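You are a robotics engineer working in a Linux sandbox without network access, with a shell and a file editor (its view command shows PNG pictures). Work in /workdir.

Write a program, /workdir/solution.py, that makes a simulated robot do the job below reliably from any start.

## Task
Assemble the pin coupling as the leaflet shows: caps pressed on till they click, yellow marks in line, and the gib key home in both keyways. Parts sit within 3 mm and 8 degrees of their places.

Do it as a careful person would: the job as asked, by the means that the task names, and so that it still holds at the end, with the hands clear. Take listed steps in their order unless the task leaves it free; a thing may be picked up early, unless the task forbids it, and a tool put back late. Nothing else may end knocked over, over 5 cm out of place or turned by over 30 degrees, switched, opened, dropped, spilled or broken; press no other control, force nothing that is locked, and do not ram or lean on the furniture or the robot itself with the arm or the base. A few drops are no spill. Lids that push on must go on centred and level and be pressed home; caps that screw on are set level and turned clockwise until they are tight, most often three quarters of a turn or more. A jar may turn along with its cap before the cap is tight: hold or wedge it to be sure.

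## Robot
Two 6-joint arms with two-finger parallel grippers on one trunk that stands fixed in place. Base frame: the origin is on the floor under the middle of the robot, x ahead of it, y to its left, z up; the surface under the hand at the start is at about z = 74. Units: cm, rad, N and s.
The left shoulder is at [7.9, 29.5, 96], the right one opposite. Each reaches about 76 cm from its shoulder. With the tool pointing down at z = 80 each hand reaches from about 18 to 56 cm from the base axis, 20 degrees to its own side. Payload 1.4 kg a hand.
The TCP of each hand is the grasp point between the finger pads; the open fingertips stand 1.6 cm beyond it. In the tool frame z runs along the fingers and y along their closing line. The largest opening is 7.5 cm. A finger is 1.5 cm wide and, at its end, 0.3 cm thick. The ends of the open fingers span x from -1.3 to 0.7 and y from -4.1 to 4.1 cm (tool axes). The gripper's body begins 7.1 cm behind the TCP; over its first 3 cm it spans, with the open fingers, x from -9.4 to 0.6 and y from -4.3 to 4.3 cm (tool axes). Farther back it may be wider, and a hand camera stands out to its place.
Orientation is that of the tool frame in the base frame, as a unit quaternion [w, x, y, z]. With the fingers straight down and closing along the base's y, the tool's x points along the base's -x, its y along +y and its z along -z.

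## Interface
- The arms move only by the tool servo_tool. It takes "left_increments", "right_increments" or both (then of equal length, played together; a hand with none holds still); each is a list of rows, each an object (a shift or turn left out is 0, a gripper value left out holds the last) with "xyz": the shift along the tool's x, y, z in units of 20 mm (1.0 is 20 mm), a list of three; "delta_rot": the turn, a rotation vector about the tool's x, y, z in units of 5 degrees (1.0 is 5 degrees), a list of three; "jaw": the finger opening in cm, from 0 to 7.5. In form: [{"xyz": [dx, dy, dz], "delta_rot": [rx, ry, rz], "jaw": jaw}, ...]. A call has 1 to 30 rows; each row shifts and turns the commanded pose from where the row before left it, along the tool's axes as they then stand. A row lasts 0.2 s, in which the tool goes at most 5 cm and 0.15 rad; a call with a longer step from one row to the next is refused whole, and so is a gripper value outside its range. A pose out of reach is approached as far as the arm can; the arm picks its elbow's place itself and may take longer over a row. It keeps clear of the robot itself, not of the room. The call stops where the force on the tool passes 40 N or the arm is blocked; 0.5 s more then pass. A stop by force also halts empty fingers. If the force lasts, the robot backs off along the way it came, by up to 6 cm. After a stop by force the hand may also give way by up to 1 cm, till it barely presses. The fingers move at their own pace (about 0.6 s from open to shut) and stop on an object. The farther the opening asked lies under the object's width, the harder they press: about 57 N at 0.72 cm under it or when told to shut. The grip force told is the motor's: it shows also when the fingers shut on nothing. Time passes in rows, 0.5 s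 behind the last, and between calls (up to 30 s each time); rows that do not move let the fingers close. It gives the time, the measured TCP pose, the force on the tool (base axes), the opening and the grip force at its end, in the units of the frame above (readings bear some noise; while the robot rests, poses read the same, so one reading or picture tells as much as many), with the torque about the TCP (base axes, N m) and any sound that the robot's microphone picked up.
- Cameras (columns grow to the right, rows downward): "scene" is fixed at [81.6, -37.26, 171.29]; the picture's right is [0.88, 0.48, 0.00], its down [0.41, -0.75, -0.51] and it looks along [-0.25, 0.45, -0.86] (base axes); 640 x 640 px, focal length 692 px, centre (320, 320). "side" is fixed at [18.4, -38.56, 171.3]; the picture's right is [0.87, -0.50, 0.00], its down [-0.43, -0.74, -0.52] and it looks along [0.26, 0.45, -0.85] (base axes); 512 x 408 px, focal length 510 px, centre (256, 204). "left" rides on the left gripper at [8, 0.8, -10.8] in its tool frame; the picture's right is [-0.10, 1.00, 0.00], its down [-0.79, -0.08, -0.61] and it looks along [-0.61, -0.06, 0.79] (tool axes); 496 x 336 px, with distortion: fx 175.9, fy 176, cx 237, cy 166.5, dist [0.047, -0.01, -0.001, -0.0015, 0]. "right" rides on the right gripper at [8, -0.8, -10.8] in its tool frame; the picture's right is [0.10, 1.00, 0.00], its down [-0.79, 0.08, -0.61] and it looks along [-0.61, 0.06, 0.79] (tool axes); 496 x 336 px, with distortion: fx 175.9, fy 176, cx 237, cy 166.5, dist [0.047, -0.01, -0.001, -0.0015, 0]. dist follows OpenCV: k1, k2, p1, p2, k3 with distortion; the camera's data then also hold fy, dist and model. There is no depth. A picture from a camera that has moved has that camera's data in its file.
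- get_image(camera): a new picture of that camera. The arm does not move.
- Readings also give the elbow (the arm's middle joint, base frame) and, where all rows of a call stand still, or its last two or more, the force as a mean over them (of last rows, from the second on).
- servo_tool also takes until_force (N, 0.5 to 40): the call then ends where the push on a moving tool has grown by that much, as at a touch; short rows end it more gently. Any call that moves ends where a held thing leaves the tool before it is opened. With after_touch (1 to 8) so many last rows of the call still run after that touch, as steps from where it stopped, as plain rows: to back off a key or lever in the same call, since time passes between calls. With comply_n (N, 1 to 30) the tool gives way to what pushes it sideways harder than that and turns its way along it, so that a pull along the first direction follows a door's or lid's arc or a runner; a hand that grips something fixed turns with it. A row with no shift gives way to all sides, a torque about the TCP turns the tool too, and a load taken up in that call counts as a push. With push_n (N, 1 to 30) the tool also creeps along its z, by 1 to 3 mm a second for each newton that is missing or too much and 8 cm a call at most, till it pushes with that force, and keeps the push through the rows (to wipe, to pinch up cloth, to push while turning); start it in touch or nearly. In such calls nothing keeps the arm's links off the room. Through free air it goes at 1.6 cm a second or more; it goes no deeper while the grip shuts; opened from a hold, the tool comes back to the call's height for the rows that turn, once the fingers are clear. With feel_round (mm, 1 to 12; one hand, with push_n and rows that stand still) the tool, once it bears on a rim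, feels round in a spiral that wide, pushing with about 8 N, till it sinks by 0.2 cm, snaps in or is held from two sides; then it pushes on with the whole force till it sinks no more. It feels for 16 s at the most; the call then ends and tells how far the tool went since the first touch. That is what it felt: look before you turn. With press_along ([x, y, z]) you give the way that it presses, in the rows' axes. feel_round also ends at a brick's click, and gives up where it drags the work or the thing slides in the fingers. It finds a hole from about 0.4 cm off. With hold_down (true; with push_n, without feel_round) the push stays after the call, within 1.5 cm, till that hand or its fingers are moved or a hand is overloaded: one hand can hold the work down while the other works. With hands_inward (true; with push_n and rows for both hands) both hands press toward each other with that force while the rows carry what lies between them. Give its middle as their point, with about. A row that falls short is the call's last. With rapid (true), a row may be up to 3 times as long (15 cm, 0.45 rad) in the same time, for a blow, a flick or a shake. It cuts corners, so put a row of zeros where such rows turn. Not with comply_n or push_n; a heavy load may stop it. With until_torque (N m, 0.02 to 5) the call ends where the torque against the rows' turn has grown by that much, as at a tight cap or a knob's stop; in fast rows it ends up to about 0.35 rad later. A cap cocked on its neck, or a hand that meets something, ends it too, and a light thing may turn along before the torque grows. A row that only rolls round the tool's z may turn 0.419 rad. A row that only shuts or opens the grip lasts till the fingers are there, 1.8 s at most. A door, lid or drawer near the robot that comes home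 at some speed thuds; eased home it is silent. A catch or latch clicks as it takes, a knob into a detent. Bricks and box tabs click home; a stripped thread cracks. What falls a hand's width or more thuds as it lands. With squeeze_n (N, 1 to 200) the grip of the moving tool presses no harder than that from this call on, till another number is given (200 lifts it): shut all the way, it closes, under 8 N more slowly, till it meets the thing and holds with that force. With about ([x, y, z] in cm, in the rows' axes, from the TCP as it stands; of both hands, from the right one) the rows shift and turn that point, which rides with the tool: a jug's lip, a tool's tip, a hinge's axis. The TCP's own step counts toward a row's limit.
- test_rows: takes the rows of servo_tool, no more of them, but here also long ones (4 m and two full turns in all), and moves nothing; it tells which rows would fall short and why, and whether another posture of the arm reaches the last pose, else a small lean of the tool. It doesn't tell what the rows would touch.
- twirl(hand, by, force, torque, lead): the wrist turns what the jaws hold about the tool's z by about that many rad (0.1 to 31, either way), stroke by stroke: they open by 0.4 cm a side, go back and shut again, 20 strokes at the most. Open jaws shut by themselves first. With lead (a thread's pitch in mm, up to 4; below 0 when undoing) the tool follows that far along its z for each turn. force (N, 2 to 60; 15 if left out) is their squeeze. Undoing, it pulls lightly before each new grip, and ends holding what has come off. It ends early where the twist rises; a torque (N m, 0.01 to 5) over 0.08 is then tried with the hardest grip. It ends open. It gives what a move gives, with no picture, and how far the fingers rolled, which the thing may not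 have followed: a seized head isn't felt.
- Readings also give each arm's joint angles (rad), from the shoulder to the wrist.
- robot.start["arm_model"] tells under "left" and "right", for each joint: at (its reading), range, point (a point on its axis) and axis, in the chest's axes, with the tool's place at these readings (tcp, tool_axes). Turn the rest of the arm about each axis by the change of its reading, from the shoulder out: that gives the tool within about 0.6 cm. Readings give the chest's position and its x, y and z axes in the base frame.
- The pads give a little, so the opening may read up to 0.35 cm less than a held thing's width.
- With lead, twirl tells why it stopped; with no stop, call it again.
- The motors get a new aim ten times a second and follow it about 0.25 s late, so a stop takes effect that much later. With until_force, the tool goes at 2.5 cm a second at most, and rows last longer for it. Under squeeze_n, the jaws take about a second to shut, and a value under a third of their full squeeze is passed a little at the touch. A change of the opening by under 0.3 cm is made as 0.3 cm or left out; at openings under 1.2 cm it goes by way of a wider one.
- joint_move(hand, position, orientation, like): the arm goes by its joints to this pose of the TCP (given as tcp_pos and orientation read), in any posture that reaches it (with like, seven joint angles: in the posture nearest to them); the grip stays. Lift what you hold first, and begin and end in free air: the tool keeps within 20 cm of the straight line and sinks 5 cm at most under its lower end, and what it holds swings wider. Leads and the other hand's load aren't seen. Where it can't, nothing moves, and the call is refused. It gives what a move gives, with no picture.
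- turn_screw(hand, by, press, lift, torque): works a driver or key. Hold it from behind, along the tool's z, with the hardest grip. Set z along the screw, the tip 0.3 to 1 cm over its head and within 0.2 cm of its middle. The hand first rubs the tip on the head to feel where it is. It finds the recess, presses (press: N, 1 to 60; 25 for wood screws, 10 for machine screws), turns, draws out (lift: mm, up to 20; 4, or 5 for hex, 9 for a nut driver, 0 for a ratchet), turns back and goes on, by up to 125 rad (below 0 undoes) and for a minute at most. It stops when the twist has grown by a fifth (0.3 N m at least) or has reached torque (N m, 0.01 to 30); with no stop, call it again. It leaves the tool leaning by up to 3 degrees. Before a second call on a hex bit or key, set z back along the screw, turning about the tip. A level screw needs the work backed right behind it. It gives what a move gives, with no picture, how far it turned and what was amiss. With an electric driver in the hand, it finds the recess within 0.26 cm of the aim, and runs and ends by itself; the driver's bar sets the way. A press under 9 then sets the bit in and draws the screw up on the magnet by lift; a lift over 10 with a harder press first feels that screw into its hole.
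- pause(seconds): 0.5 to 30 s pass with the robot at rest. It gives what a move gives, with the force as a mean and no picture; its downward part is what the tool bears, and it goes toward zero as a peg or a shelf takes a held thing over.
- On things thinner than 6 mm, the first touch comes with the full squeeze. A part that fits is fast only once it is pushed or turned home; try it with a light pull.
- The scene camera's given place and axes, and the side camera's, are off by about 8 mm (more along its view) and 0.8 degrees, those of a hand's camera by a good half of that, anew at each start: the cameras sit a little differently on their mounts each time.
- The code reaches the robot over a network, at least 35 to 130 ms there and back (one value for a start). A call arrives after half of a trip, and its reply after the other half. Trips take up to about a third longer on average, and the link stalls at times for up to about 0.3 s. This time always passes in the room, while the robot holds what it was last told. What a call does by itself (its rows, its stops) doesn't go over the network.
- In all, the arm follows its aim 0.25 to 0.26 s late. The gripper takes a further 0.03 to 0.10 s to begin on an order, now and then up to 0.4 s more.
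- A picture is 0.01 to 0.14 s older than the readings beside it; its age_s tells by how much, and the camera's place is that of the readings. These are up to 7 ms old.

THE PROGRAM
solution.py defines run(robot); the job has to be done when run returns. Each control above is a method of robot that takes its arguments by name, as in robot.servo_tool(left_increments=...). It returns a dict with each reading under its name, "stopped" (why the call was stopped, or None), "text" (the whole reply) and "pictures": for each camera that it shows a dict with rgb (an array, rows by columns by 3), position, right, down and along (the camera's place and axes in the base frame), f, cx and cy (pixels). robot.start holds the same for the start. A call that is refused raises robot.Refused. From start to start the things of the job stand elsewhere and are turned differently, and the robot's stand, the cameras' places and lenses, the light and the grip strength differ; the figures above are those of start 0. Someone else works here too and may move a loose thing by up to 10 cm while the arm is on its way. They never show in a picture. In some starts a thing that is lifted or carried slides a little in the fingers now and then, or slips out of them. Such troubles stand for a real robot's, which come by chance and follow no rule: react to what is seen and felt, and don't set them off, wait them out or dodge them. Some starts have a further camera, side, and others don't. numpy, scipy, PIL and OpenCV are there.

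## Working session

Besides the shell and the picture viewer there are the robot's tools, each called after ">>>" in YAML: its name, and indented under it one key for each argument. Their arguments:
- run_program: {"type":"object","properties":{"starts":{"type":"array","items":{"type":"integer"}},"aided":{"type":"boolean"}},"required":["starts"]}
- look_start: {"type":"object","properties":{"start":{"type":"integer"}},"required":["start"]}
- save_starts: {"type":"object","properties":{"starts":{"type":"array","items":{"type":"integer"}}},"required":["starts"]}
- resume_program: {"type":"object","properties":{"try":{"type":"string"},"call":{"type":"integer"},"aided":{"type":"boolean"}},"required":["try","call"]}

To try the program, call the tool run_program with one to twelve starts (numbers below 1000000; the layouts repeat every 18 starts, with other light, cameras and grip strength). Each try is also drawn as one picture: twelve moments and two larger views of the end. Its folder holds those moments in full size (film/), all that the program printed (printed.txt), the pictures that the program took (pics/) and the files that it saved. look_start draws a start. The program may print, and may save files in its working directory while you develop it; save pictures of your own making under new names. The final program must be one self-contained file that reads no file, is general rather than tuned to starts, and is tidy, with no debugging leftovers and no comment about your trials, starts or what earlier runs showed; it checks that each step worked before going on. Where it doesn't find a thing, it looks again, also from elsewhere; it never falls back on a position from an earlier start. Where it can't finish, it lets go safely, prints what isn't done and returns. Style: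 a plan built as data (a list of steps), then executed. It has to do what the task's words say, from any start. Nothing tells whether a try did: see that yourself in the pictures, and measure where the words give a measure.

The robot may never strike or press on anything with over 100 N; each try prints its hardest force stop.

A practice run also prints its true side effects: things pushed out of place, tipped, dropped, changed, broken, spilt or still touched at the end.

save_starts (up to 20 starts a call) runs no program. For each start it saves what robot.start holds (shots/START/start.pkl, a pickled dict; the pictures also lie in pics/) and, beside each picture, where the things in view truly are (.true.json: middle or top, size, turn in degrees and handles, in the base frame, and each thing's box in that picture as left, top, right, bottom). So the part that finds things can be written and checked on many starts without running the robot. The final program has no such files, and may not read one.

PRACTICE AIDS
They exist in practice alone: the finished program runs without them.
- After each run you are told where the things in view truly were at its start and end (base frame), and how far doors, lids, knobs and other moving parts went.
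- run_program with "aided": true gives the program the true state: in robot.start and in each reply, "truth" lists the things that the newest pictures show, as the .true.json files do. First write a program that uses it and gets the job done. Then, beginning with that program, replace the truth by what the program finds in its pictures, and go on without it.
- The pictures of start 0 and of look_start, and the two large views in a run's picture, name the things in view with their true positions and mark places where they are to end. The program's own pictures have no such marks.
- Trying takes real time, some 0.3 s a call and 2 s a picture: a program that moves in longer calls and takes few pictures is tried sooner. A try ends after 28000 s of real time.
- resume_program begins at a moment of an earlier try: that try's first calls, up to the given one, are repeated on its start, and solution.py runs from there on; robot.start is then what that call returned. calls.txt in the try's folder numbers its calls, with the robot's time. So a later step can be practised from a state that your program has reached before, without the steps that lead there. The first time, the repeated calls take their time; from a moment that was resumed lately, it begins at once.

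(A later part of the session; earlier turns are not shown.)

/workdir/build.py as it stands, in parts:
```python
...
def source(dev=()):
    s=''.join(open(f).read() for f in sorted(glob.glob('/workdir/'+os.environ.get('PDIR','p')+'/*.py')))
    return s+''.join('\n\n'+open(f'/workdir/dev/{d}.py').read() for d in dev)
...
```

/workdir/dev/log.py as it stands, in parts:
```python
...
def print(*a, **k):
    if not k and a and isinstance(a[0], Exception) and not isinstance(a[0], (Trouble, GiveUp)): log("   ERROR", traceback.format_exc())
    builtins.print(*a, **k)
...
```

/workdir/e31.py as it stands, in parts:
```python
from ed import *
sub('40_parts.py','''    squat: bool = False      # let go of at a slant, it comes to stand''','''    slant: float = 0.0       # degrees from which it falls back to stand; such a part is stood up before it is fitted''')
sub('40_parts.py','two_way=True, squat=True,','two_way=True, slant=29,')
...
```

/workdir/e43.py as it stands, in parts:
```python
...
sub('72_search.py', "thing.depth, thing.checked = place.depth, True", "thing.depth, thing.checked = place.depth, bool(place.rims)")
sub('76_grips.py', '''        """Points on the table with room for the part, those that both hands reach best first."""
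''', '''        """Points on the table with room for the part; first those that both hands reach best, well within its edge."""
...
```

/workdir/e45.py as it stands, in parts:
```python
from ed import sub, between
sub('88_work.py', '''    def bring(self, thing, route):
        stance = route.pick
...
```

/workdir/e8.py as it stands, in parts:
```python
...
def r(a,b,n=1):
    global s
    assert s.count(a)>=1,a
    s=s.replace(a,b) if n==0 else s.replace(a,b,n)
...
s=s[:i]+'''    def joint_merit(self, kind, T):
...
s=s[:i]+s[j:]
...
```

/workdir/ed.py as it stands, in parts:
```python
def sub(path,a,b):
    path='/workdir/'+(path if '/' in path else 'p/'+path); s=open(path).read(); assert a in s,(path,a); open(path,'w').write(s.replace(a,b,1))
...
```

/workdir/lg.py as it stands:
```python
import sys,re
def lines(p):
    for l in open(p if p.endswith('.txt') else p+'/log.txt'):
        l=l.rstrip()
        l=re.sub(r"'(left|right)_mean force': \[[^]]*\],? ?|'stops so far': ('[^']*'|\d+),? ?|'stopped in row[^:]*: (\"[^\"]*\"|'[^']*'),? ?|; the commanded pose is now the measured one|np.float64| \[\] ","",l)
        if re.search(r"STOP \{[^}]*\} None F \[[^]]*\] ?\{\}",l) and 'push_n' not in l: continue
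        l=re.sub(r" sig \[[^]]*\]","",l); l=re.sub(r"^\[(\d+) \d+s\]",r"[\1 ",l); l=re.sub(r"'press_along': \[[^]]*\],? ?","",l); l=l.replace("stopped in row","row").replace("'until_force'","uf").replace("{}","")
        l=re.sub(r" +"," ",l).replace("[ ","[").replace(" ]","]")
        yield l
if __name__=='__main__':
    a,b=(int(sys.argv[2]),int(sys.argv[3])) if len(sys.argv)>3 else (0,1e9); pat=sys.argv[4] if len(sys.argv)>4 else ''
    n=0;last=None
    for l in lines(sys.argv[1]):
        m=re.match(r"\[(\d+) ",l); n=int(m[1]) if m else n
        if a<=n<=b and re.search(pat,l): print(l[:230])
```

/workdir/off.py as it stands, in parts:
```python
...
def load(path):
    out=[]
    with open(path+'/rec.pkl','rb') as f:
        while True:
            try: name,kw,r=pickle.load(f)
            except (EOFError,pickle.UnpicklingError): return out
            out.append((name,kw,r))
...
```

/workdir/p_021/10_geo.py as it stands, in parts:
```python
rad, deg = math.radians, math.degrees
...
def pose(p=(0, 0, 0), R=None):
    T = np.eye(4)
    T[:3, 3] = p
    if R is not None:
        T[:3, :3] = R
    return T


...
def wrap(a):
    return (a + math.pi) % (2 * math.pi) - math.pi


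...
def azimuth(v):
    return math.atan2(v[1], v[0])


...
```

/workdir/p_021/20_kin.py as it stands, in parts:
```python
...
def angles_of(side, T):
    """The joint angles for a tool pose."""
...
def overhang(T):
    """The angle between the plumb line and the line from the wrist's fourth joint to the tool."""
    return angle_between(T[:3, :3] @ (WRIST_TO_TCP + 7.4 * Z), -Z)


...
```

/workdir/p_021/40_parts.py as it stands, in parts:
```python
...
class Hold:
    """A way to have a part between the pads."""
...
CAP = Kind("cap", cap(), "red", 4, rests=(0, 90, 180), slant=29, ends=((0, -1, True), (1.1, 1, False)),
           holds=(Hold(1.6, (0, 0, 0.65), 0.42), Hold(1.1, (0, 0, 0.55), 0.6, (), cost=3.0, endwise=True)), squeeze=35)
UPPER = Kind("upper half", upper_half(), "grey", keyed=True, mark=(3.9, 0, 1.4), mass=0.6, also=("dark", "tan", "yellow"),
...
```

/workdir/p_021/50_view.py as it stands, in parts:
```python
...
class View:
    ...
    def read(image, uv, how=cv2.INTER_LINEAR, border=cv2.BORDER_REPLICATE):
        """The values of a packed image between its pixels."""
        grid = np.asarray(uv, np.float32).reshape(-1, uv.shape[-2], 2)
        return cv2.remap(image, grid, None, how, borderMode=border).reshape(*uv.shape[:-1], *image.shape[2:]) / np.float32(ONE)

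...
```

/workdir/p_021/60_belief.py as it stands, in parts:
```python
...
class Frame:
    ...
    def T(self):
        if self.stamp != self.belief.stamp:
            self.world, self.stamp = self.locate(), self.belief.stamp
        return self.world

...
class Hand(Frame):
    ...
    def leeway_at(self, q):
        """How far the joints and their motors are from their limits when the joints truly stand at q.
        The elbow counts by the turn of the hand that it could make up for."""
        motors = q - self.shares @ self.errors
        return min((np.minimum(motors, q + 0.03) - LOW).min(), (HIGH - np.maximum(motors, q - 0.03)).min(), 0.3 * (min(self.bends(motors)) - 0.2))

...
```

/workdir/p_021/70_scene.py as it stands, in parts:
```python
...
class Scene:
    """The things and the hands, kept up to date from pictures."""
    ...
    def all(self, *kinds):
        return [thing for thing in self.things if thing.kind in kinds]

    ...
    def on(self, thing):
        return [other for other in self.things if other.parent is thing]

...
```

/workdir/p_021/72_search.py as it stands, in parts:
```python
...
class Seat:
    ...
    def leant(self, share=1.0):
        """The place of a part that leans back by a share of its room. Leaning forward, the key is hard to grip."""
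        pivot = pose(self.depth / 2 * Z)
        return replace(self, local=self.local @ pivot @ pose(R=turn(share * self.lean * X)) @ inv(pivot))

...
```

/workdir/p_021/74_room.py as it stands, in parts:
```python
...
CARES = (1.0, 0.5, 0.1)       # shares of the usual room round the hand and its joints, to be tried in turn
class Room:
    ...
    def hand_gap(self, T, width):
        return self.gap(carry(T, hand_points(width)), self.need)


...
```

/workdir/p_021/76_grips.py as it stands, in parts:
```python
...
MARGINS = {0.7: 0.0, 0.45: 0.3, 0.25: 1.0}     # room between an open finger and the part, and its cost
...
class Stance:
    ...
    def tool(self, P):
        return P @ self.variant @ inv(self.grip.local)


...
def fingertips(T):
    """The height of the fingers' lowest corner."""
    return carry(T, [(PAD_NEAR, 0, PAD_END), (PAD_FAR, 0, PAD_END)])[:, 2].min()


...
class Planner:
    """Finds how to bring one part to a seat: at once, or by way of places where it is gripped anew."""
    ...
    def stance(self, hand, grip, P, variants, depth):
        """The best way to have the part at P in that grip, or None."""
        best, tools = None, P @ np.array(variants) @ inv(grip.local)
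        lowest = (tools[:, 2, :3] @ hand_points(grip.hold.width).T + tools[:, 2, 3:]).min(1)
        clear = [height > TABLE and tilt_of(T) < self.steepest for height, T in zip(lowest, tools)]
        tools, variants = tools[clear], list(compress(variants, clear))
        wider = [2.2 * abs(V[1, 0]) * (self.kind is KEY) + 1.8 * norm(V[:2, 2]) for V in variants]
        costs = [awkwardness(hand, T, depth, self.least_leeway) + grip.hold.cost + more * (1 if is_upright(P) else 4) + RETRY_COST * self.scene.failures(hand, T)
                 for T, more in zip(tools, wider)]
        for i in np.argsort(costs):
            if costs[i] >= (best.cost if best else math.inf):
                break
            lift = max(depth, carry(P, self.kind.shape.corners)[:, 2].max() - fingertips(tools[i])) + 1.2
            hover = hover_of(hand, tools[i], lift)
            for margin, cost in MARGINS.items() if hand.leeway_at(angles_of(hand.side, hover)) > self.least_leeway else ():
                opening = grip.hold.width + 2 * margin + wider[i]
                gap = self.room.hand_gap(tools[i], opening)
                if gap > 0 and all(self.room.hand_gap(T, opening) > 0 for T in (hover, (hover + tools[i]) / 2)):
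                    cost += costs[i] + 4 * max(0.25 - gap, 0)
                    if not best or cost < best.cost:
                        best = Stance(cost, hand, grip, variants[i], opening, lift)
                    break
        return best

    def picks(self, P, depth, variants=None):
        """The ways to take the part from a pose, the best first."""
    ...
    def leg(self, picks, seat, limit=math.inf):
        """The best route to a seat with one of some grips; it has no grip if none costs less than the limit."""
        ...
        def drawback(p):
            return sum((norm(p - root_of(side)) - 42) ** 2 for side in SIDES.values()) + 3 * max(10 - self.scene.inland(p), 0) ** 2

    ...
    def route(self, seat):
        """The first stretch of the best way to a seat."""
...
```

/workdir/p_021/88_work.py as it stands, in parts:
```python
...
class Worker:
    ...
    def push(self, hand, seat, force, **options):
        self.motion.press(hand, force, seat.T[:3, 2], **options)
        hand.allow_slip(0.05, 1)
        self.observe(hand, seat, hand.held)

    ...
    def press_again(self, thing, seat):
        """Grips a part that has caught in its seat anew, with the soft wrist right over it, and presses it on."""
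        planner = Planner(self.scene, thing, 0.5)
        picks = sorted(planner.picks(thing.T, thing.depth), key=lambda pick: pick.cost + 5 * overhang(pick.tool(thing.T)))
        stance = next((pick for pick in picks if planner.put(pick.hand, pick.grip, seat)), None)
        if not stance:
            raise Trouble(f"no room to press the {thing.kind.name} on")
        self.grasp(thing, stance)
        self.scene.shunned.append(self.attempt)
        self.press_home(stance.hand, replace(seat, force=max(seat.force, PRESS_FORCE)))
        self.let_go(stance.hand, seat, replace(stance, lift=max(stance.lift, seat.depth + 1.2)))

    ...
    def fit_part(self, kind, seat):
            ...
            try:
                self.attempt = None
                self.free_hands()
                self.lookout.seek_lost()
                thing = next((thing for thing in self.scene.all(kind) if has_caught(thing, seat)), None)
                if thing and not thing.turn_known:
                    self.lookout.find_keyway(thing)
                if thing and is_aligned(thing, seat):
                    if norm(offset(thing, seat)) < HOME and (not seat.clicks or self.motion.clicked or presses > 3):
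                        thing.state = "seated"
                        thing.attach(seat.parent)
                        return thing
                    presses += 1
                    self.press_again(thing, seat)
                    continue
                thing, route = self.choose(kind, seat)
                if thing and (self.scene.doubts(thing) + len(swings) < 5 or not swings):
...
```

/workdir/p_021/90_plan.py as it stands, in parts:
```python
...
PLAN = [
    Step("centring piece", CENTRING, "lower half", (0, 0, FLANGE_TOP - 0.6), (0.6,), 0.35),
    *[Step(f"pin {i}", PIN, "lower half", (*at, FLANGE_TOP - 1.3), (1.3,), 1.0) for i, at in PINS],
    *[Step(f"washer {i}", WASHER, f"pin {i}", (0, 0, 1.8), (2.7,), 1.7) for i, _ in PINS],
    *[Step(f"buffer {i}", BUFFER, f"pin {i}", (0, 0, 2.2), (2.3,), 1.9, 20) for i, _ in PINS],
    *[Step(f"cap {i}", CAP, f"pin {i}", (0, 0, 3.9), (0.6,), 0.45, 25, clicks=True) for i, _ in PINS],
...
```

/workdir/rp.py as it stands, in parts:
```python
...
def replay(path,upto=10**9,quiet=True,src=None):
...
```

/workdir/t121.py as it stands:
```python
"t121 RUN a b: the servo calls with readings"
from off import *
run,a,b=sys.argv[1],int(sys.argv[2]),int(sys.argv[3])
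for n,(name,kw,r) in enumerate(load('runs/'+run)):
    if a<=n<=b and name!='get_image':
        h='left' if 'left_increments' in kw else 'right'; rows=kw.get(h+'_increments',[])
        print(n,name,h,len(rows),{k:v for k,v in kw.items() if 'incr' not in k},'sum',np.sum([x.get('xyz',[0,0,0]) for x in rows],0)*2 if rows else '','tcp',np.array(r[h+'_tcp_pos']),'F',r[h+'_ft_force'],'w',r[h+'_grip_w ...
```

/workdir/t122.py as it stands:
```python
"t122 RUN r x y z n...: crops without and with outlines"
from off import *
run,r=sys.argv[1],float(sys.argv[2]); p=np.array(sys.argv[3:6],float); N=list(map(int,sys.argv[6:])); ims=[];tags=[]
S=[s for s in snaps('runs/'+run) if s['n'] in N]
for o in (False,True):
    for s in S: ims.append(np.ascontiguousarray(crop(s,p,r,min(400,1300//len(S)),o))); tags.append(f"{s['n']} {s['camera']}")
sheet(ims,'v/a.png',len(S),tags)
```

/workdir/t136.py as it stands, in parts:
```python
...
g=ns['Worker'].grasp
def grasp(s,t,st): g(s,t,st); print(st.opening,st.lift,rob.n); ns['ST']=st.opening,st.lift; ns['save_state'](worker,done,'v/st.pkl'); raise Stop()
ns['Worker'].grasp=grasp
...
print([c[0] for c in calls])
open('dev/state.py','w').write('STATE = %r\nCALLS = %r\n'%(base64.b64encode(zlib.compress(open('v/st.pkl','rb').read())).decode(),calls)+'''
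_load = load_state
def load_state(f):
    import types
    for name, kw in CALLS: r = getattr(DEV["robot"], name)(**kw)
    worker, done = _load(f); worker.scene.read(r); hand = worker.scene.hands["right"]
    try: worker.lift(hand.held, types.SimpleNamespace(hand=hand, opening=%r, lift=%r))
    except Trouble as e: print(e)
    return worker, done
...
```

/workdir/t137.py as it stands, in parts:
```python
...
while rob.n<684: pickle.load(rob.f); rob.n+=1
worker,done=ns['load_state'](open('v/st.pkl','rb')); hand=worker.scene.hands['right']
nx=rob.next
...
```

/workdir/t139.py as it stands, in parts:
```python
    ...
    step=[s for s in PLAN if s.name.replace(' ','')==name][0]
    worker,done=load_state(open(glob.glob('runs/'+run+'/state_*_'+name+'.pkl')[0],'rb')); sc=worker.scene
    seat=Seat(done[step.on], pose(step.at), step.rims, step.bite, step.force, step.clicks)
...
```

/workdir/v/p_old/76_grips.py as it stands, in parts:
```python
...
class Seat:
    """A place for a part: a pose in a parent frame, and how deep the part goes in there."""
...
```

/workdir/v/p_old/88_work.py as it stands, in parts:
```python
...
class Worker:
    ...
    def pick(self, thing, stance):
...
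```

```bash
cd /workdir && cat > t140.py <<'E'
"t140 STEP RUN...: the route chosen at the saved state of a step"
import sys,rp,glob,time
from off import np,source
for run in sys.argv[2:]:
    ns=rp.replay('runs/'+run,10**9,quiet=False,src=source(['rec','log']))
    ns['DEV']['robot']=ns['ROBOT']; globals().update({k:v for k,v in ns.items() if not k.startswith('__') and k!='run'})
    name=sys.argv[1]; step=[s for s in PLAN if s.name.replace(' ','')==name][0]
    f=glob.glob('runs/'+run+'/state_*_'+name+'.pkl')
    if not f: continue
    worker,done=load_state(open(f[0],'rb')); sc=worker.scene; sc.shunned=[]
    seat=Seat(done[step.on], pose(step.at), step.rims, step.bite, step.force, step.clicks)
    for t in [t for t in sc.all(step.kind) if t.state=='loose']:
        t0=time.time()
        for care in CARES:
            pl=Planner(sc,t,care); r=pl.route(seat)
            if r.pick: break
        if not r.pick: print(run,'NONE'); continue
        put=pl.put(r.pick.hand,r.pick.grip,r.seat); T=put.tool(r.seat.T)
        txt=''
        if r.seat is not seat and r.seat.rims:
            second=pl.leg(pl.picks(seat.T,seat.depth)[:40],replace(r.seat.leant(),lean=0)); txt='then '+second.pick.hand.name+' '+_st(second.pick.tool(seat.T)) if second.pick else ''
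        print(run,'care',care,'cost %.1f'%r.cost,r.pick.hand.name,'hold',step.kind.holds.index(r.pick.grip.hold),_st(r.pick.tool(t.T)),'->',r.seat.parent and r.seat.parent.kind.name,_st(T),txt,'%.1fs'%(time.time()-t0))
E
R=$(ls runs | grep -E '^023_'); python3 -W ignore t140.py gibkey $R 2>&1 | cut -c1-170
cat > e47.py <<'E'
from ed import *
sub('76_grips.py','''            for margin, cost in MARGINS.items() if hand.leeway_at(angles_of(hand.side, hover)) > self.least_leeway else ():
''','''            if hand.leeway_at(angles_of(hand.side, hover)) <= self.least_leeway or self.room.hand_gap(tools[i], grip.hold.width) <= 0:
                continue
            for margin, cost in MARGINS.items():
''')
E
python3 e47.py; echo; python3 -W ignore t140.py gibkey $R 2>&1 | cut -c1-170
```

```text
023_start160 care 1.0 cost 2.9 left hold 0 tilt 13 head -100 -> upper half tilt 15 head -90  0.3s
023_start161 care 1.0 cost 4.4 right hold 0 tilt 47 head 29 -> upper half tilt 46 head 91  0.3s
023_start162 care 1.0 cost 11.1 left hold 1 tilt 27 head 79 -> pin rack tilt 25 head 60 then right tilt 62 head 90 0.5s
023_start163 care 1.0 cost 10.4 left hold 0 tilt 27 head 45 -> pin rack tilt 25 head 60 then right tilt 55 head 90 0.6s
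023_start164 care 1.0 cost 4.2 right hold 0 tilt 42 head 46 -> upper half tilt 40 head 90  0.3s
023_start165 care 1.0 cost 4.0 right hold 0 tilt 42 head 49 -> upper half tilt 40 head 90  0.2s
023_start166 care 1.0 cost 4.8 right hold 0 tilt 52 head 62 -> upper half tilt 51 head 90  0.2s
023_start167 care 1.0 cost 2.8 right hold 0 tilt 35 head 93 -> upper half tilt 33 head 90  0.4s
023_start168 care 1.0 cost 11.4 left hold 0 tilt 42 head 55 -> pin rack tilt 40 head 30 then right tilt 55 head 89 0.4s
023_start169 care 1.0 cost 6.0 right hold 0 tilt 56 head 54 -> upper half tilt 55 head 90  0.2s
023_start170 care 1.0 cost 2.0 right hold 0 tilt 41 head 88 -> upper half tilt 40 head 90  0.3s
023_start171 care 1.0 cost 10.2 left hold 0 tilt 27 head 65 -> pin rack tilt 25 head 60 then right tilt 55 head 90 0.6s

023_start160 care 1.0 cost 4.8 right hold 0 tilt 53 head 50 -> upper half tilt 51 head 90  0.3s
023_start161 care 1.0 cost 4.4 right hold 0 tilt 47 head 29 -> upper half tilt 46 head 91  0.2s
023_start162 care 0.5 cost 10.9 left hold 1 tilt 27 head 79 -> pin rack tilt 25 head 60 then right tilt 62 head 90 0.7s
023_start163 care 1.0 cost 10.4 left hold 0 tilt 27 head 45 -> pin rack tilt 25 head 60 then right tilt 55 head 90 0.5s
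023_start164 care 1.0 cost 4.8 right hold 0 tilt 48 head 46 -> upper half tilt 46 head 90  0.3s
023_start165 care 1.0 cost 4.4 right hold 0 tilt 48 head 49 -> upper half tilt 46 head 90  0.2s
023_start166 care 1.0 cost 4.8 right hold 0 tilt 52 head 62 -> upper half tilt 51 head 90  0.2s
023_start167 care 1.0 cost 4.0 right hold 0 tilt 48 head 48 -> upper half tilt 46 head 90  0.3s
023_start168 care 1.0 cost 11.4 left hold 0 tilt 42 head 55 -> pin rack tilt 40 head 30 then right tilt 55 head 89 0.4s
023_start169 care 1.0 cost 6.0 right hold 0 tilt 56 head 54 -> upper half tilt 55 head 90  0.2s
023_start170 care 1.0 cost 2.6 right hold 0 tilt 47 head 88 -> upper half tilt 46 head 90  0.3s
023_start171 care 1.0 cost 10.2 left hold 0 tilt 27 head 65 -> pin rack tilt 25 head 60 then right tilt 55 head 90 0.5s
```

```bash
cd /workdir && for d in runs/01[5-9]_* runs/020_* runs/023_*; do [ -f $d/log.txt ] && echo "$d snaps $(grep -c "snap" $d/log.txt) $(grep 'AGAIN' $d/log.txt | awk '{print $4}' | tr '\n' ' ')"; done | grep -E 'cap|snaps [0-35-9]'; python3 -W ignore t121.py 023_start170 506 600 | grep -E 'push_n|squeeze' -A1 | grep -v '^--' | sed -E "s/'press_along': [^]]*\]//" | cut -c1-170
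```

```text
runs/015_start100 snaps 1 buffer cap cap 
runs/015_start103 snaps 2 
runs/015_start105 snaps 2 buffer buffer cap cap 
runs/015_start90 snaps 2 buffer buffer 
runs/015_start91 snaps 2 buffer cap 
runs/015_start92 snaps 2 
runs/015_start93 snaps 2 buffer buffer 
runs/015_start94 snaps 2 buffer 
runs/015_start95 snaps 2 buffer cap cap 
runs/015_start96 snaps 2 buffer 
runs/015_start98 snaps 2 buffer 
runs/015_start99 snaps 2 buffer cap 
runs/016_start108 snaps 2 
runs/016_start109 snaps 2 
runs/016_start110 snaps 2 
runs/016_start111 snaps 2 
runs/016_start112 snaps 2 buffer 
runs/016_start113 snaps 2 
runs/016_start114 snaps 2 
runs/016_start115 snaps 2 
runs/016_start116 snaps 2 
runs/016_start118 snaps 2 
runs/016_start120 snaps 2 
runs/016_start123 snaps 2 buffer 
runs/017_start127 snaps 4 buffer buffer cap 
runs/017_start130 snaps 4 buffer buffer cap 
runs/017_start135 snaps 4 buffer cap 
runs/019_start138 snaps 2 buffer 
runs/019_start145 snaps 0 
runs/020_start148 snaps 0 
runs/020_start154 snaps 0 
runs/020_start158 snaps 3 
runs/023_start170 snaps 4 cap cap cap cap 
runs/023_start171 snaps 4 cap 
512 servo_tool right 5 {'push_n': 25, } sum [0 0 0] tcp [ 38.5  -13.44  83.3 ] F [5.3, -7.6, 24.3] w 1.5 ff 35.0 
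513 servo_tool right 2 {} sum [ 0.78  0.08 -1.88] tcp [ 38.73 -13.48  83.81] F [1.8, -0.9, 2.6] w 1.5 ff 35.5 
516 servo_tool right 5 {'push_n': 30, } sum [0 0 0] tcp [ 38.41 -13.39  83.22] F [5.8, -8.4, 28.0] w 1.5 ff 34.8 
517 servo_tool right 3 {} sum [ 0.9   0.09 -2.14] tcp [ 38.64 -13.41  83.82] F [2.1, -0.3, 2.9] w 1.5 ff 34.8 
532 servo_tool right 1 {'squeeze_n': 35} sum [0 0 0] tcp [ 38.37 -13.37  83.56] F [2.1, 1.7, 3.3] w 1.5 ff 35.0 
533 servo_tool right 5 {'push_n': 25, } sum [0 0 0] tcp [ 38.27 -13.38  83.29] F [-1.8, -0.5, 24.5] w 1.5 ff 35.4 
534 servo_tool right 2 {} sum [-0.4   0.04 -1.68] tcp [ 38.29 -13.34  83.99] F [-0.4, 0.3, -1.4] w 1.5 ff 35.9 
537 servo_tool right 5 {'push_n': 30, } sum [0 0 0] tcp [ 38.12 -13.38  83.12] F [-3.0, -1.7, 27.0] w 1.5 ff 35.1 
538 servo_tool right 2 {} sum [-0.57  0.03 -2.08] tcp [ 38.18 -13.37  84.11] F [0.8, -0.1, -0.9] w 1.5 ff 35.4 
553 servo_tool right 1 {'squeeze_n': 35} sum [0 0 0] tcp [ 38.35 -13.13  83.58] F [-2.3, -0.6, -0.1] w 1.5 ff 35.6 
554 servo_tool right 5 {'push_n': 25, } sum [0 0 0] tcp [ 38.25 -13.13  83.26] F [-2.7, -1.0, 24.5] w 1.5 ff 35.7 
555 servo_tool right 2 {} sum [-0.48  0.07 -1.83] tcp [ 38.34 -13.05  84.07] F [-0.2, -0.5, -0.8] w 1.5 ff 35.7 
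558 servo_tool right 5 {'push_n': 30, } sum [0 0 0] tcp [ 38.18 -13.1   83.14] F [-3.6, -1.5, 27.7] w 1.5 ff 35.6 
559 servo_tool right 2 {} sum [-0.54  0.06 -2.07] tcp [ 38.36 -13.    84.08] F [0.3, 0.8, -1.7] w 1.5 ff 34.8 
574 servo_tool right 1 {'squeeze_n': 35} sum [0 0 0] tcp [ 38.42 -13.71  83.54] F [0.8, 0.1, 1.5] w 1.5 ff 35.6 
575 servo_tool right 5 {'push_n': 25, } sum [0 0 0] tcp [ 38.35 -13.72  83.24] F [-1.6, -1.5, 26.1] w 1.5 ff 35.4 
576 servo_tool right 2 {} sum [-0.5  -0.06 -1.94] tcp [ 38.54 -13.81  84.12] F [0.5, 0.8, -2.5] w 1.5 ff 34.9 
579 servo_tool right 5 {'push_n': 30, } sum [0 0 0] tcp [ 38.31 -13.77  83.09] F [-2.7, -1.2, 28.3] w 1.5 ff 35.2 
580 servo_tool right 2 {} sum [-0.51 -0.12 -2.11] tcp [ 38.55 -13.75  84.09] F [1.6, 0.3, -0.6] w 1.5 ff 35.0 
595 servo_tool right 1 {'squeeze_n': 35} sum [0 0 0] tcp [ 38.47 -13.05  83.59] F [-0.8, 0.0, 1.5] w 1.5 ff 35.9 
596 servo_tool right 5 {'push_n': 25, } sum [0 0 0] tcp [ 38.39 -13.03  83.22] F [-3.0, -1.9, 24.8] w 1.5 ff 35.6 
597 servo_tool right 2 {} sum [-0.44  0.07 -1.87] tcp [ 38.47 -12.93  83.96] F [0.7, 0.3, -2.2] w 1.5 ff 35.4 
```

```bash
cd /workdir && python3 -W ignore t122.py 023_start170 2.6 38.7 -13.63 82.2 515 519 523 536 540 544 557 561 && cp v/a.png v/b.png; python3 -W ignore t122.py 023_start170 2.6 38.7 -13.63 82.2 565 578 582 586 598 599 602 603
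```

```text
(no output)
```

View /workdir/v/b.png

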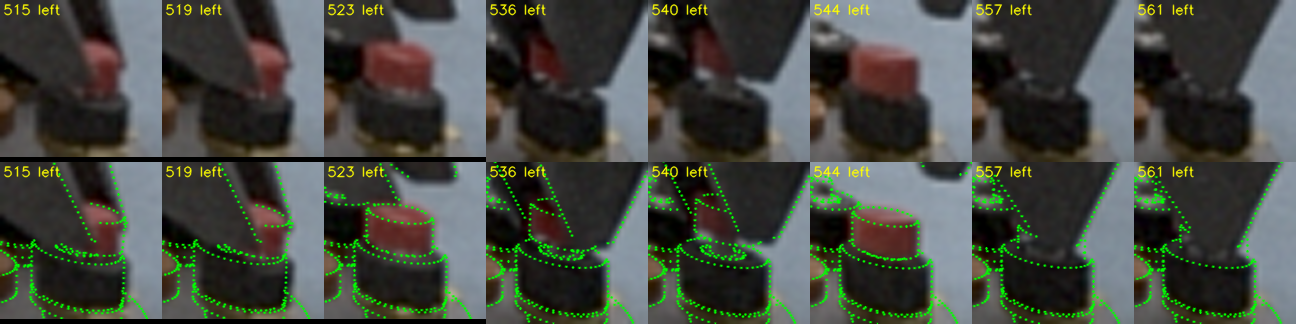

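View /workdir/v/a.png

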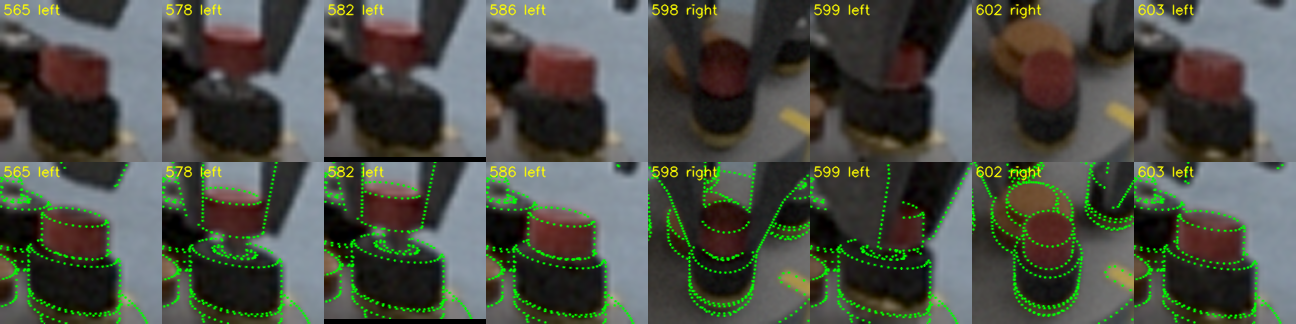

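```bash
cd /workdir && cat build.py t125.py rp.py; ls dev; head -c 300 dev/state.py; ls runs/023_start170 | grep cap; grep -n "def overhang" -A6 p/*.py; grep -n "def failures" -A8 p/*.py
```

```text
import sys,glob,os
def source(dev=()):
    s=''.join(open(f).read() for f in sorted(glob.glob('/workdir/'+os.environ.get('PDIR','p')+'/*.py')))
    return s+''.join('\n\n'+open(f'/workdir/dev/{d}.py').read() for d in dev)
if __name__=='__main__':
    s=source(sys.argv[1:]); compile(s,'solution.py','exec'); open('/workdir/solution.py','w').write(s); print(s.count('\n'),'lines')
"t125 RUN STATEFILE upto: go on from a saved state with the present code on the recorded replies"
import sys,rp,io,pickle,traceback
from off import np,source
run,state,upto=sys.argv[1],sys.argv[2],int(sys.argv[3]); n0=int(state.split('_')[1])
ns=rp.replay('runs/'+run,upto,quiet=False,src=source(['rec','log']))
rob=ns['ROBOT']; ns['DEV']['robot']=rob
while rob.n<n0: pickle.load(rob.f); rob.n+=1
worker,done=ns['load_state'](open('runs/'+run+'/'+state,'rb'))
class Stop(BaseException): pass
nx=rob.next
def next_(w,k):
    try: return nx(w,k)
    except rp.End: raise Stop()
rob.next=next_
try:
    for step in ns['PLAN']: ns['carry_out'](worker,step,done)
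except Stop: print('ended',rob.n)
"replay(path) -> namespace of that run's own program; ns['go']() plays it"
import sys,pickle,io
import numpy as np,cv2
class End(Exception): pass
class Replay:
    class Refused(Exception): pass
    def __init__(s,path,upto=10**9):
        s.f=open(path+'/rec.pkl','rb'); s.n=0; s.clock=0; s.upto=upto; s.start=s.next('start',{}); s.n=0
    def next(s,want,kw):
        try: name,k,r=pickle.load(s.f)
        except (EOFError,pickle.UnpicklingError): raise End()
        s.n+=1
        if s.n>s.upto: raise End()
        if name!=want or (name=='get_image' and k!=kw): print('DIVERGED at',s.n,name,k if name=='get_image' else '',want); raise End()
        if 'refused' in r: raise s.Refused(r['refused'])
        r=dict(r); s.clock=r.get('clock',s.clock); s.kw=k
        if r.get('pictures'): r['pictures']={c:{**p,'rgb':cv2.imdecode(p['rgb'],cv2.IMREAD_COLOR)} for c,p in r['pictures'].items()}
        s.last=r
        return r
    def __getattr__(s,name): return lambda **kw: s.next(name,kw)
def replay(path,upto=10**9,quiet=True,src=None):
    ns={'OFFLINE':True,'__name__':'sol'}
    import types; m=types.ModuleType('sol'); m.__dict__.update(ns); sys.modules['sol']=m; ns=m.__dict__
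    exec(compile(src or open(path+'/solution.py').read(),path+'/solution.py','exec'),ns)
    if quiet: ns['LOG']=io.StringIO(); ns['print']=lambda *a,**k:None
    rob=ns['ROBOT']=Replay(path,upto)
    def go():
        try: ns['run'](rob)
        except End: pass
    ns['go']=go
    return ns
def snapshots(path,upto=10**9):
    "what each look had: picture, camera pose, things, hands"
    ns=replay(path,upto); out=[]; look=ns['Scene'].look; rob=ns['ROBOT']
    def hook(S,camera,*wanted,**k):
        before={id(t):t.T.copy() for t in S.things}
        v=look(S,camera,*wanted,**k); p=dict(rob.last['pictures'][camera]); p['rgb']=cv2.imencode('.png',p['rgb'])[1]
        out.append(dict(n=rob.n,camera=camera,picture=p,T=v.frame.T.copy(),colour=v.table_colour,truth=rob.last.get('truth'),
            things=[dict(kind=t.kind.name,T=t.T.copy(),before=before.get(id(t)),state=t.state,wanted=t in wanted,id=id(t),doubt=t.doubt(v.frame),fit=(v.seen[t].seen,v.seen[t].rate,v.seen[t].surprise) if t in v.seen else None) for t in S.things],
            hands={n:dict(T=h.T.copy(),q=h.q.copy(),true_q=h.true_q.copy(),width=h.width,play=h.play.copy(),errors=h.errors.copy(),held=h.held and id(h.held),force=h.force) for n,h in S.hands.items()}))
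        return v
    ns['Scene'].look=hook; ns['go']()
    pickle.dump(out,open(path+'/snap.pkl','wb'))
if __name__=='__main__':
    for p in sys.argv[1:]: snapshots(p); print(p,'ok')
goon.py
lay.py
log.py
rec.py
short.py
small.py
snap.py
state.py
survey.py
STATE = 'eJyUvGdQFNG39ksGRUEJKoggUUBAkoDIrCHnnEFykgwSlCxJclKCCIpEI6AkAZE1SBIwgSBRERURFZGcTNd7zuX9cG7969S7P0z3dO+u7qnavX77WevZE02VO0j23y2NxsIvwMs1IMdIKCYnMkcwjTrQ2dXXNSeN2uS/tv/ncICfk19QjjutURqNk6u3h6tbThqN8n/vbPchN8xJ2+cb7OMfKmbv7BfgKuYT7B3k4RgQ4Biak7bLPsDV2c83MCgg2DkoJ/vfDf6rZ04ara/Lf3fJztEhu5CjQu6state_425_cap1.pkl
state_461_cap2.pkl
state_491_cap3.pkl
state_603_cap4.pkl
p/20_kin.py:60:def overhang(T):
p/20_kin.py-61-    """The angle between the plumb line and the line from the wrist's fourth joint to the tool."""
p/20_kin.py-62-    return angle_between(T[:3, :3] @ (WRIST_TO_TCP + 7.4 * Z), -Z)
p/20_kin.py-63-
p/20_kin.py-64-
p/20_kin.py-65-def sag_rates(places, axes, tool, load):
p/20_kin.py-66-    """The torque of the arm's weight and its load on joints 2 to 5, each as a share of its usual size."""
p/70_scene.py:75:    def failures(self, hand, T):
p/70_scene.py-76-        """How often the present step has gone wrong with a hand about a pose."""
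p/70_scene.py-77-        return sum(math.exp(-norm((T - there)[:3, 3] / 4) ** 2 - norm((T - there)[:3, :3] / 0.5) ** 2)
p/70_scene.py-78-                   for who, there in self.shunned if who is hand)
p/70_scene.py-79-
p/70_scene.py-80-    def inland(self, point):
p/70_scene.py-81-        """How far a point is within the table's edge."""
p/70_scene.py-82-        return cv2.pointPolygonTest(self.edge, point[:2].tolist(), True)
p/70_scene.py-83-
```

```bash
cd /workdir && cat > t141.py <<'E'
"t141 RUN STATEFILE upto: go on with the run's own code up to a call and write dev/state.py"
import sys,rp,io,pickle,base64,zlib
run,state,upto=sys.argv[1],sys.argv[2],int(sys.argv[3]); n0=int(state.split('_')[1])
ns=rp.replay('runs/'+run,upto,quiet=True)
rob=ns['ROBOT']; ns['DEV']['robot']=rob
while rob.n<n0: pickle.load(rob.f); rob.n+=1
worker,done=ns['load_state'](open('runs/'+run+'/'+state,'rb'))
class Stop(BaseException): pass
nx=rob.next
def next_(w,k):
    try: return nx(w,k)
    except rp.End: raise Stop()
rob.next=next_
try:
    for step in ns['PLAN']: ns['carry_out'](worker,step,done)
except Stop: print('ended',rob.n,list(done)[-1])
ns['save_state'](worker,done,'v/st.pkl')
open('dev/state.py','w').write('STATE = %r\nSTEPS = %d\n'%(base64.b64encode(zlib.compress(open('v/st.pkl','rb').read())).decode(),len(done)))
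E
python3 -W ignore t141.py 023_start170 state_491_cap3.pkl 523; ls -la dev/state.py; tail -c 30 dev/state.py
cat > e48.py <<'E'
from ed import *
sub('40_parts.py','''holds=(Hold(1.6, (0, 0, 0.65), 0.42), Hold(1.1, (0, 0, 0.55), 0.6, (), cost=3.0, endwise=True)), squeeze=35)''',
'''holds=(Hold(1.6, (0, 0, 0.65), 0.42), Hold(1.1, (0, 0, 0.55), 0.6, (), cost=3.0, endwise=True),
                  Hold(1.6, (0, 0, 0.85), 0.35, cost=3.0)), squeeze=35)''')
sub('88_work.py','''        planner = Planner(self.scene, thing, 0.5)
        picks = sorted(planner.picks(thing.T, thing.depth), key=lambda pick: pick.cost + 5 * overhang(pick.tool(thing.T)))
''','''        def drawback(pick):
            return pick.cost + 5 * overhang(pick.tool(thing.T)) - 20 * seat.clicks * fingertips(pick.tool(thing.T))

        planner = Planner(self.scene, thing, 0.5)
        picks = sorted(planner.picks(thing.T, thing.depth), key=drawback)
''')
sub('88_work.py','''        """Grips a part that has caught in its seat anew, with the soft wrist right over it, and presses it on."""''',
'''        """Grips a part that has caught in its seat anew, with the soft wrist right over it, and presses it on.
        A cap is gripped high, so that the buffer takes none of the push."""''')
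sub('88_work.py','presses > 3','presses > 7')
E
python3 e48.py; python3 build.py rec state log; sed -n 520,526p runs/023_start170/calls.txt | cut -c1-100
```

```text
ended 524 cap 2
-rw-r--r-- 1 agent agent 482698 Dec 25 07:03 dev/state.py
LG998+MH/B5Ao7+A='
STEPS = 16
3022 lines
520 543.2 s servo_tool
521 544.6 s servo_tool
522 544.7 s get_image
523 544.9 s get_image
524 548.8 s servo_tool
525 548.9 s get_image
526 550.4 s servo_tool
```

>>> resume_program:
  try: "023_start170"
  call: 523

```text
start 170: the program ran to its end; ended at 566 s after 19 calls; force stops 0; side effects: none; picture: runs/024_start170/film.png
truly, at the start (base frame, cm): drive pin middle [62.2, 22.7, 76.2], turned 61.0 degrees; brass pin washer middle [37.7, 17.3, 76.2], turned -101.0 degrees; rubber buffer middle [32.4, -36.4, 74.8], turned 95.0 degrees; drive pin middle [50.9, -10.8, 76.2], turned 90.0 degrees; brass pin washer middle [36.8, 12.6, 76.2], turned -101.0 degrees; rubber buffer middle [48.4, -32.0, 74.8], turned -106.0 degrees; drive pin middle [30.7, -10.1, 76.2], turned 142.0 degrees; brass pin washer middle [35.9, 7.9, 76.2], turned -101.0 degrees; rubber buffer middle [53.5, -27.9, 74.8], turned 19.0 degrees; drive pin middle [44.3, -21.0, 77.0], turned 12.0 degrees; brass pin washer middle [35.1, 3.1, 76.2], turned -101.0 degrees; rubber buffer middle [43.2, -38.4, 74.8], turned 16.0 degrees; centring piece middle [38.1, 23.8, 75.1], turned -169.0 degrees; upper coupling half middle [41.3, -55.8, 75.7], turned 107.0 degrees; keywayed shaft middle [43.1, 20.4, 77.1], turned 146.0 degrees; gib key middle [49.0, 4.2, 76.5], turned -90.0 degrees
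truly, at the end (base frame, cm): drive pin middle [38.6, -18.4, 80.2], turned 32.0 degrees; brass pin washer middle [38.6, -18.4, 79.9], turned -135.0 degrees; rubber buffer middle [38.6, -13.6, 80.9], turned 103.0 degrees; drive pin middle [43.4, -18.4, 80.1], turned 61.0 degrees; brass pin washer middle [38.6, -13.6, 79.9], turned -167.0 degrees; rubber buffer middle [43.4, -18.4, 80.9], turned -104.0 degrees; drive pin middle [38.6, -13.6, 80.1], turned 94.0 degrees; brass pin washer middle [43.4, -18.4, 79.9], turned -164.0 degrees; rubber buffer middle [43.4, -13.5, 80.9], turned 50.0 degrees; drive pin middle [43.4, -13.6, 80.2], turned 104.0 degrees; brass pin washer middle [43.4, -13.6, 79.9], turned -119.0 degrees; rubber buffer middle [38.6, -18.4, 80.9], turned 54.0 degrees; centring piece middle [41.0, -16.0, 79.7], turned 162.0 degrees; upper coupling half middle [41.3, -55.8, 75.7], turned 107.0 degrees; keywayed shaft middle [43.1, 20.4, 77.1], turned 146.0 degrees; gib key middle [49.0, 4.2, 76.5], turned -90.0 degrees
```

```bash
cd /workdir; python3 -W ignore lg.py runs/024_start170 0 100 | cut -c1-200; python3 -W ignore t121.py 024_start170 0 30 | sed -E "s/'press_along': [^]]*\]//" | cut -c1-170
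```

```text
[0 STEP cap 3
[0 AGAIN cap [-0.03 -0.08 -0.26]
[0 PICK cap [38.71 -13.63 81.82] right tilt 14 head 30 open 3.0 cost 3.3
[2 confirm [38.72 -13.64 81.84] rate/sur (0.93, 2.3)
[4 confirm [38.72 -13.64 81.85] rate/sur (0.93, 1.6)
[9 picked w 1.5 grip err mm/deg [-1.57 -0. -1.28 0. 0.36 0.1]
[10 STOP {'push_n': 25, } None F [-5.3 -2.9 26.1]{'heard': 'snap'}
[13 obs off [0.2 -0.2 6.27] lean 2.0 low:0.76/1 pin:0.81/2 cap:0.83/3 | low:0.69/0 cap:0.59/0
[17 obs off [-0.17 -0.21 -0.69] lean 0.1 low:0.75/0 cap:0.92/2 | low:0.68/1 cap:0.71/1
[17 judge 1.92 [1.98, 1.75] at [-0.24 -0.1 -0.7] lean 1
0 start right 0 {} sum  tcp [ 38.89 -13.42  85.35] F [0.1, -1.1, -1.9] w 3.01 ff 0.0 
1 servo_tool right 15 {} sum [ 1.82 -0.86  0.31] tcp [ 38.05 -13.5   85.59] F [0.5, -0.1, 1.3] w 3.6 ff 0.1 
3 servo_tool right 1 {} sum [-0.27 -0.24  0.51] tcp [ 38.41 -13.46  85.09] F [-1.9, -0.9, 0.7] w 3.01 ff 0.1 
5 servo_tool right 3 {'until_force': 14.0} sum [ 0.32 -0.01  0.88] tcp [ 38.4  -13.46  84.27] F [-0.4, 0.0, 2.1] w 3.01 ff 0.2 
7 servo_tool right 1 {'until_force': 14.0} sum [-0.06  0.01  0.11] tcp [ 38.43 -13.44  84.03] F [2.2, 1.7, -1.3] w 3.01 ff 0.0 
9 servo_tool right 1 {'squeeze_n': 35} sum [0 0 0] tcp [ 38.55 -13.4   84.12] F [0.3, -0.4, 0.5] w 1.5 ff 35.6 
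10 servo_tool right 5 {'push_n': 25, } sum [0 0 0] tcp [ 38.35 -13.42  83.58] F [-3.1, -1.2, 24.8] w 1.5 ff 35.7 
11 servo_tool right 2 {} sum [-0.61  0.09 -2.02] tcp [ 38.44 -13.38  84.65] F [-0.3, -0.1, -1.8] w 1.5 ff 35.5 
14 servo_tool right 1 {} sum [0 0 0] tcp [ 38.4  -13.36  84.77] F [1.3, 0.2, 0.4] w 3.01 ff 0.0 
15 servo_tool right 4 {} sum [-0.44  0.07 -1.78] tcp [ 38.42 -13.36  86.43] F [0.0, -0.4, -1.8] w 3.01 ff 0.1 
18 servo_tool left 14 {} sum [ 26.58  10.71 -23.34] tcp [32.81 32.83 99.55] F [2.7, -0.4, 1.7] w 2.38 ff 0.0 
19 servo_tool right 9 {} sum [  6.37 -17.68 -14.84] tcp [ 33.01 -32.67  98.68] F [2.2, 0.6, 1.1] w 3.01 ff 0.0 
```

```bash
cd /workdir && cat > dev/exp.py <<'E'
Scene.failures = lambda s, hand, T: 3 * abs(wrap(azimuth(T[:3, 1]) - math.pi / 2 - rad(75)))
E
python3 build.py rec state exp log
```

```text
3025 lines
```

>>> resume_program:
  try: "023_start170"
  call: 523

```text
start 170: the program ran to its end; ended at 569 s after 19 calls; force stops 0; side effects: none; picture: runs/025_start170/film.png
truly, at the start (base frame, cm): drive pin middle [62.2, 22.7, 76.2], turned 61.0 degrees; brass pin washer middle [37.7, 17.3, 76.2], turned -101.0 degrees; rubber buffer middle [32.4, -36.4, 74.8], turned 95.0 degrees; drive pin middle [50.9, -10.8, 76.2], turned 90.0 degrees; brass pin washer middle [36.8, 12.6, 76.2], turned -101.0 degrees; rubber buffer middle [48.4, -32.0, 74.8], turned -106.0 degrees; drive pin middle [30.7, -10.1, 76.2], turned 142.0 degrees; brass pin washer middle [35.9, 7.9, 76.2], turned -101.0 degrees; rubber buffer middle [53.5, -27.9, 74.8], turned 19.0 degrees; drive pin middle [44.3, -21.0, 77.0], turned 12.0 degrees; brass pin washer middle [35.1, 3.1, 76.2], turned -101.0 degrees;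 rubber buffer middle [43.2, -38.4, 74.8], turned 16.0 degrees; centring piece middle [38.1, 23.8, 75.1], turned -169.0 degrees; upper coupling half middle [41.3, -55.8, 75.7], turned 107.0 degrees; keywayed shaft middle [43.1, 20.4, 77.1], turned 146.0 degrees; gib key middle [49.0, 4.2, 76.5], turned -90.0 degrees
truly, at the end (base frame, cm): drive pin middle [38.6, -18.4, 80.2], turned 32.0 degrees; brass pin washer middle [38.6, -18.4, 79.9], turned -135.0 degrees; rubber buffer middle [38.6, -13.5, 80.9], turned 103.0 degrees; drive pin middle [43.4, -18.4, 80.1], turned 61.0 degrees; brass pin washer middle [38.6, -13.5, 79.9], turned -167.0 degrees; rubber buffer middle [43.4, -18.4, 80.9], turned -104.0 degrees; drive pin middle [38.6, -13.6, 80.1], turned 94.0 degrees; brass pin washer middle [43.4, -18.4, 79.9], turned -164.0 degrees; rubber buffer middle [43.4, -13.5, 80.9], turned 50.0 degrees; drive pin middle [43.4, -13.6, 80.2], turned 104.0 degrees; brass pin washer middle [43.4, -13.6, 79.9], turned -119.0 degrees; rubber buffer middle [38.6, -18.4, 80.9], turned 54.0 degrees; centring piece middle [41.0, -16.0, 79.7], turned 162.0 degrees; upper coupling half middle [41.3, -55.8, 75.7], turned 107.0 degrees; keywayed shaft middle [43.1, 20.4, 77.1], turned 146.0 degrees; gib key middle [49.0, 4.2, 76.5], turned -90.0 degrees
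```

```bash
cd /workdir && sed -i 's/rad(75)/rad(-15)/' dev/exp.py && python3 build.py rec state exp log
```

```text
3025 lines
```

>>> resume_program:
  try: "023_start170"
  call: 523

```text
start 170: the program ran to its end; ended at 565 s after 19 calls; force stops 0; side effects: none; picture: runs/026_start170/film.png
truly, at the start (base frame, cm): drive pin middle [62.2, 22.7, 76.2], turned 61.0 degrees; brass pin washer middle [37.7, 17.3, 76.2], turned -101.0 degrees; rubber buffer middle [32.4, -36.4, 74.8], turned 95.0 degrees; drive pin middle [50.9, -10.8, 76.2], turned 90.0 degrees; brass pin washer middle [36.8, 12.6, 76.2], turned -101.0 degrees; rubber buffer middle [48.4, -32.0, 74.8], turned -106.0 degrees; drive pin middle [30.7, -10.1, 76.2], turned 142.0 degrees; brass pin washer middle [35.9, 7.9, 76.2], turned -101.0 degrees; rubber buffer middle [53.5, -27.9, 74.8], turned 19.0 degrees; drive pin middle [44.3, -21.0, 77.0], turned 12.0 degrees; brass pin washer middle [35.1, 3.1, 76.2], turned -101.0 degrees; rubber buffer middle [43.2, -38.4, 74.8], turned 16.0 degrees; centring piece middle [38.1, 23.8, 75.1], turned -169.0 degrees; upper coupling half middle [41.3, -55.8, 75.7], turned 107.0 degrees; keywayed shaft middle [43.1, 20.4, 77.1], turned 146.0 degrees; gib key middle [49.0, 4.2, 76.5], turned -90.0 degrees
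truly, at the end (base frame, cm): drive pin middle [38.6, -18.4, 80.2], turned 32.0 degrees; brass pin washer middle [38.6, -18.4, 79.9], turned -135.0 degrees; rubber buffer middle [38.6, -13.6, 80.9], turned 103.0 degrees; drive pin middle [43.4, -18.4, 80.1], turned 61.0 degrees; brass pin washer middle [38.6, -13.6, 79.9], turned -167.0 degrees; rubber buffer middle [43.4, -18.4, 80.9], turned -104.0 degrees; drive pin middle [38.6, -13.6, 80.1], turned 95.0 degrees; brass pin washer middle [43.4, -18.4, 79.9], turned -164.0 degrees; rubber buffer middle [43.4, -13.5, 80.9], turned 50.0 degrees; drive pin middle [43.4, -13.6, 80.2], turned 104.0 degrees; brass pin washer middle [43.4, -13.6, 79.9], turned -119.0 degrees; rubber buffer middle [38.6, -18.4, 80.9], turned 54.0 degrees; centring piece middle [41.0, -16.0, 79.7], turned 162.0 degrees; upper coupling half middle [41.3, -55.8, 75.7], turned 107.0 degrees; keywayed shaft middle [43.1, 20.4, 77.1], turned 146.0 degrees; gib key middle [49.0, 4.2, 76.5], turned -90.0 degrees
```

```bash
cd /workdir; for r in 025 026; do python3 -W ignore lg.py runs/${r}_start170 0 100 | cut -c1-200; done
```

```text
[0 STEP cap 3
[0 AGAIN cap [-0.03 -0.08 -0.26]
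[0 PICK cap [38.71 -13.63 81.82] right tilt 14 head 75 open 3.0 cost 3.4
[2 confirm [38.73 -13.63 81.83] rate/sur (0.91, 3.4)
[4 confirm [38.74 -13.64 81.83] rate/sur (0.91, 1.0)
[9 picked w 1.5 grip err mm/deg [0.28 0. 0.81 0. -1.27 -0.08]
[10 STOP {'push_n': 25, } None F [-3.7 -0.9 24.1]{'heard': 'snap'}
[13 obs off [0.25 -1.06 6.04] lean 2.3 low:0.68/1 pin:0.97/3 cap:0.84/4 | low:0.68/0 cap:0.70/3
[17 obs off [-0.29 -0.44 -1.26] lean 0.1 low:0.64/1 cap:0.92/5 | low:0.68/0 pin:0.24/0 cap:0.67/4
[17 judge 1.93 [1.99, 1.67] at [-0.48 0.14 -1.27] lean 1
[0 STEP cap 3
[0 AGAIN cap [-0.03 -0.08 -0.26]
[0 PICK cap [38.71 -13.63 81.82] right tilt 14 head -15 open 3.0 cost 3.3
[2 confirm [38.71 -13.63 81.85] rate/sur (0.71, 2.5)
[4 confirm [38.71 -13.63 81.86] rate/sur (0.67, 1.0)
[9 picked w 1.5 grip err mm/deg [-0.36 0. 1.21 -0. -0.23 0.24]
[10 STOP {'push_n': 25, } None F [-2.8 0.1 23.7]{'heard': 'snap'}
[13 obs off [0.3 -0.41 4.09] lean 1.0 low:0.76/1 pin:0.60/2 cap:0.59/1 | low:0.70/1
[17 obs off [-0.16 -0.04 -0.76] lean 0.1 low:0.74/0 cap:0.65/1 | low:0.69/1 cap:0.68/0
[17 judge 1.68 [1.67, 1.7] at [-0.14 -0.08 -0.76] lean 0
```

```bash
cd /workdir && rm -rf p_027 && cp -r p p_027 && python3 build.py rec log snap && cp solution.py v/solution_027.py && timeout 300 python3 -W ignore t10.py 3 2>&1 | tail -3
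```

```text
3032 lines
3 cpu 19 sim 488 calls 281 pics 296 apart 5.2 []
```

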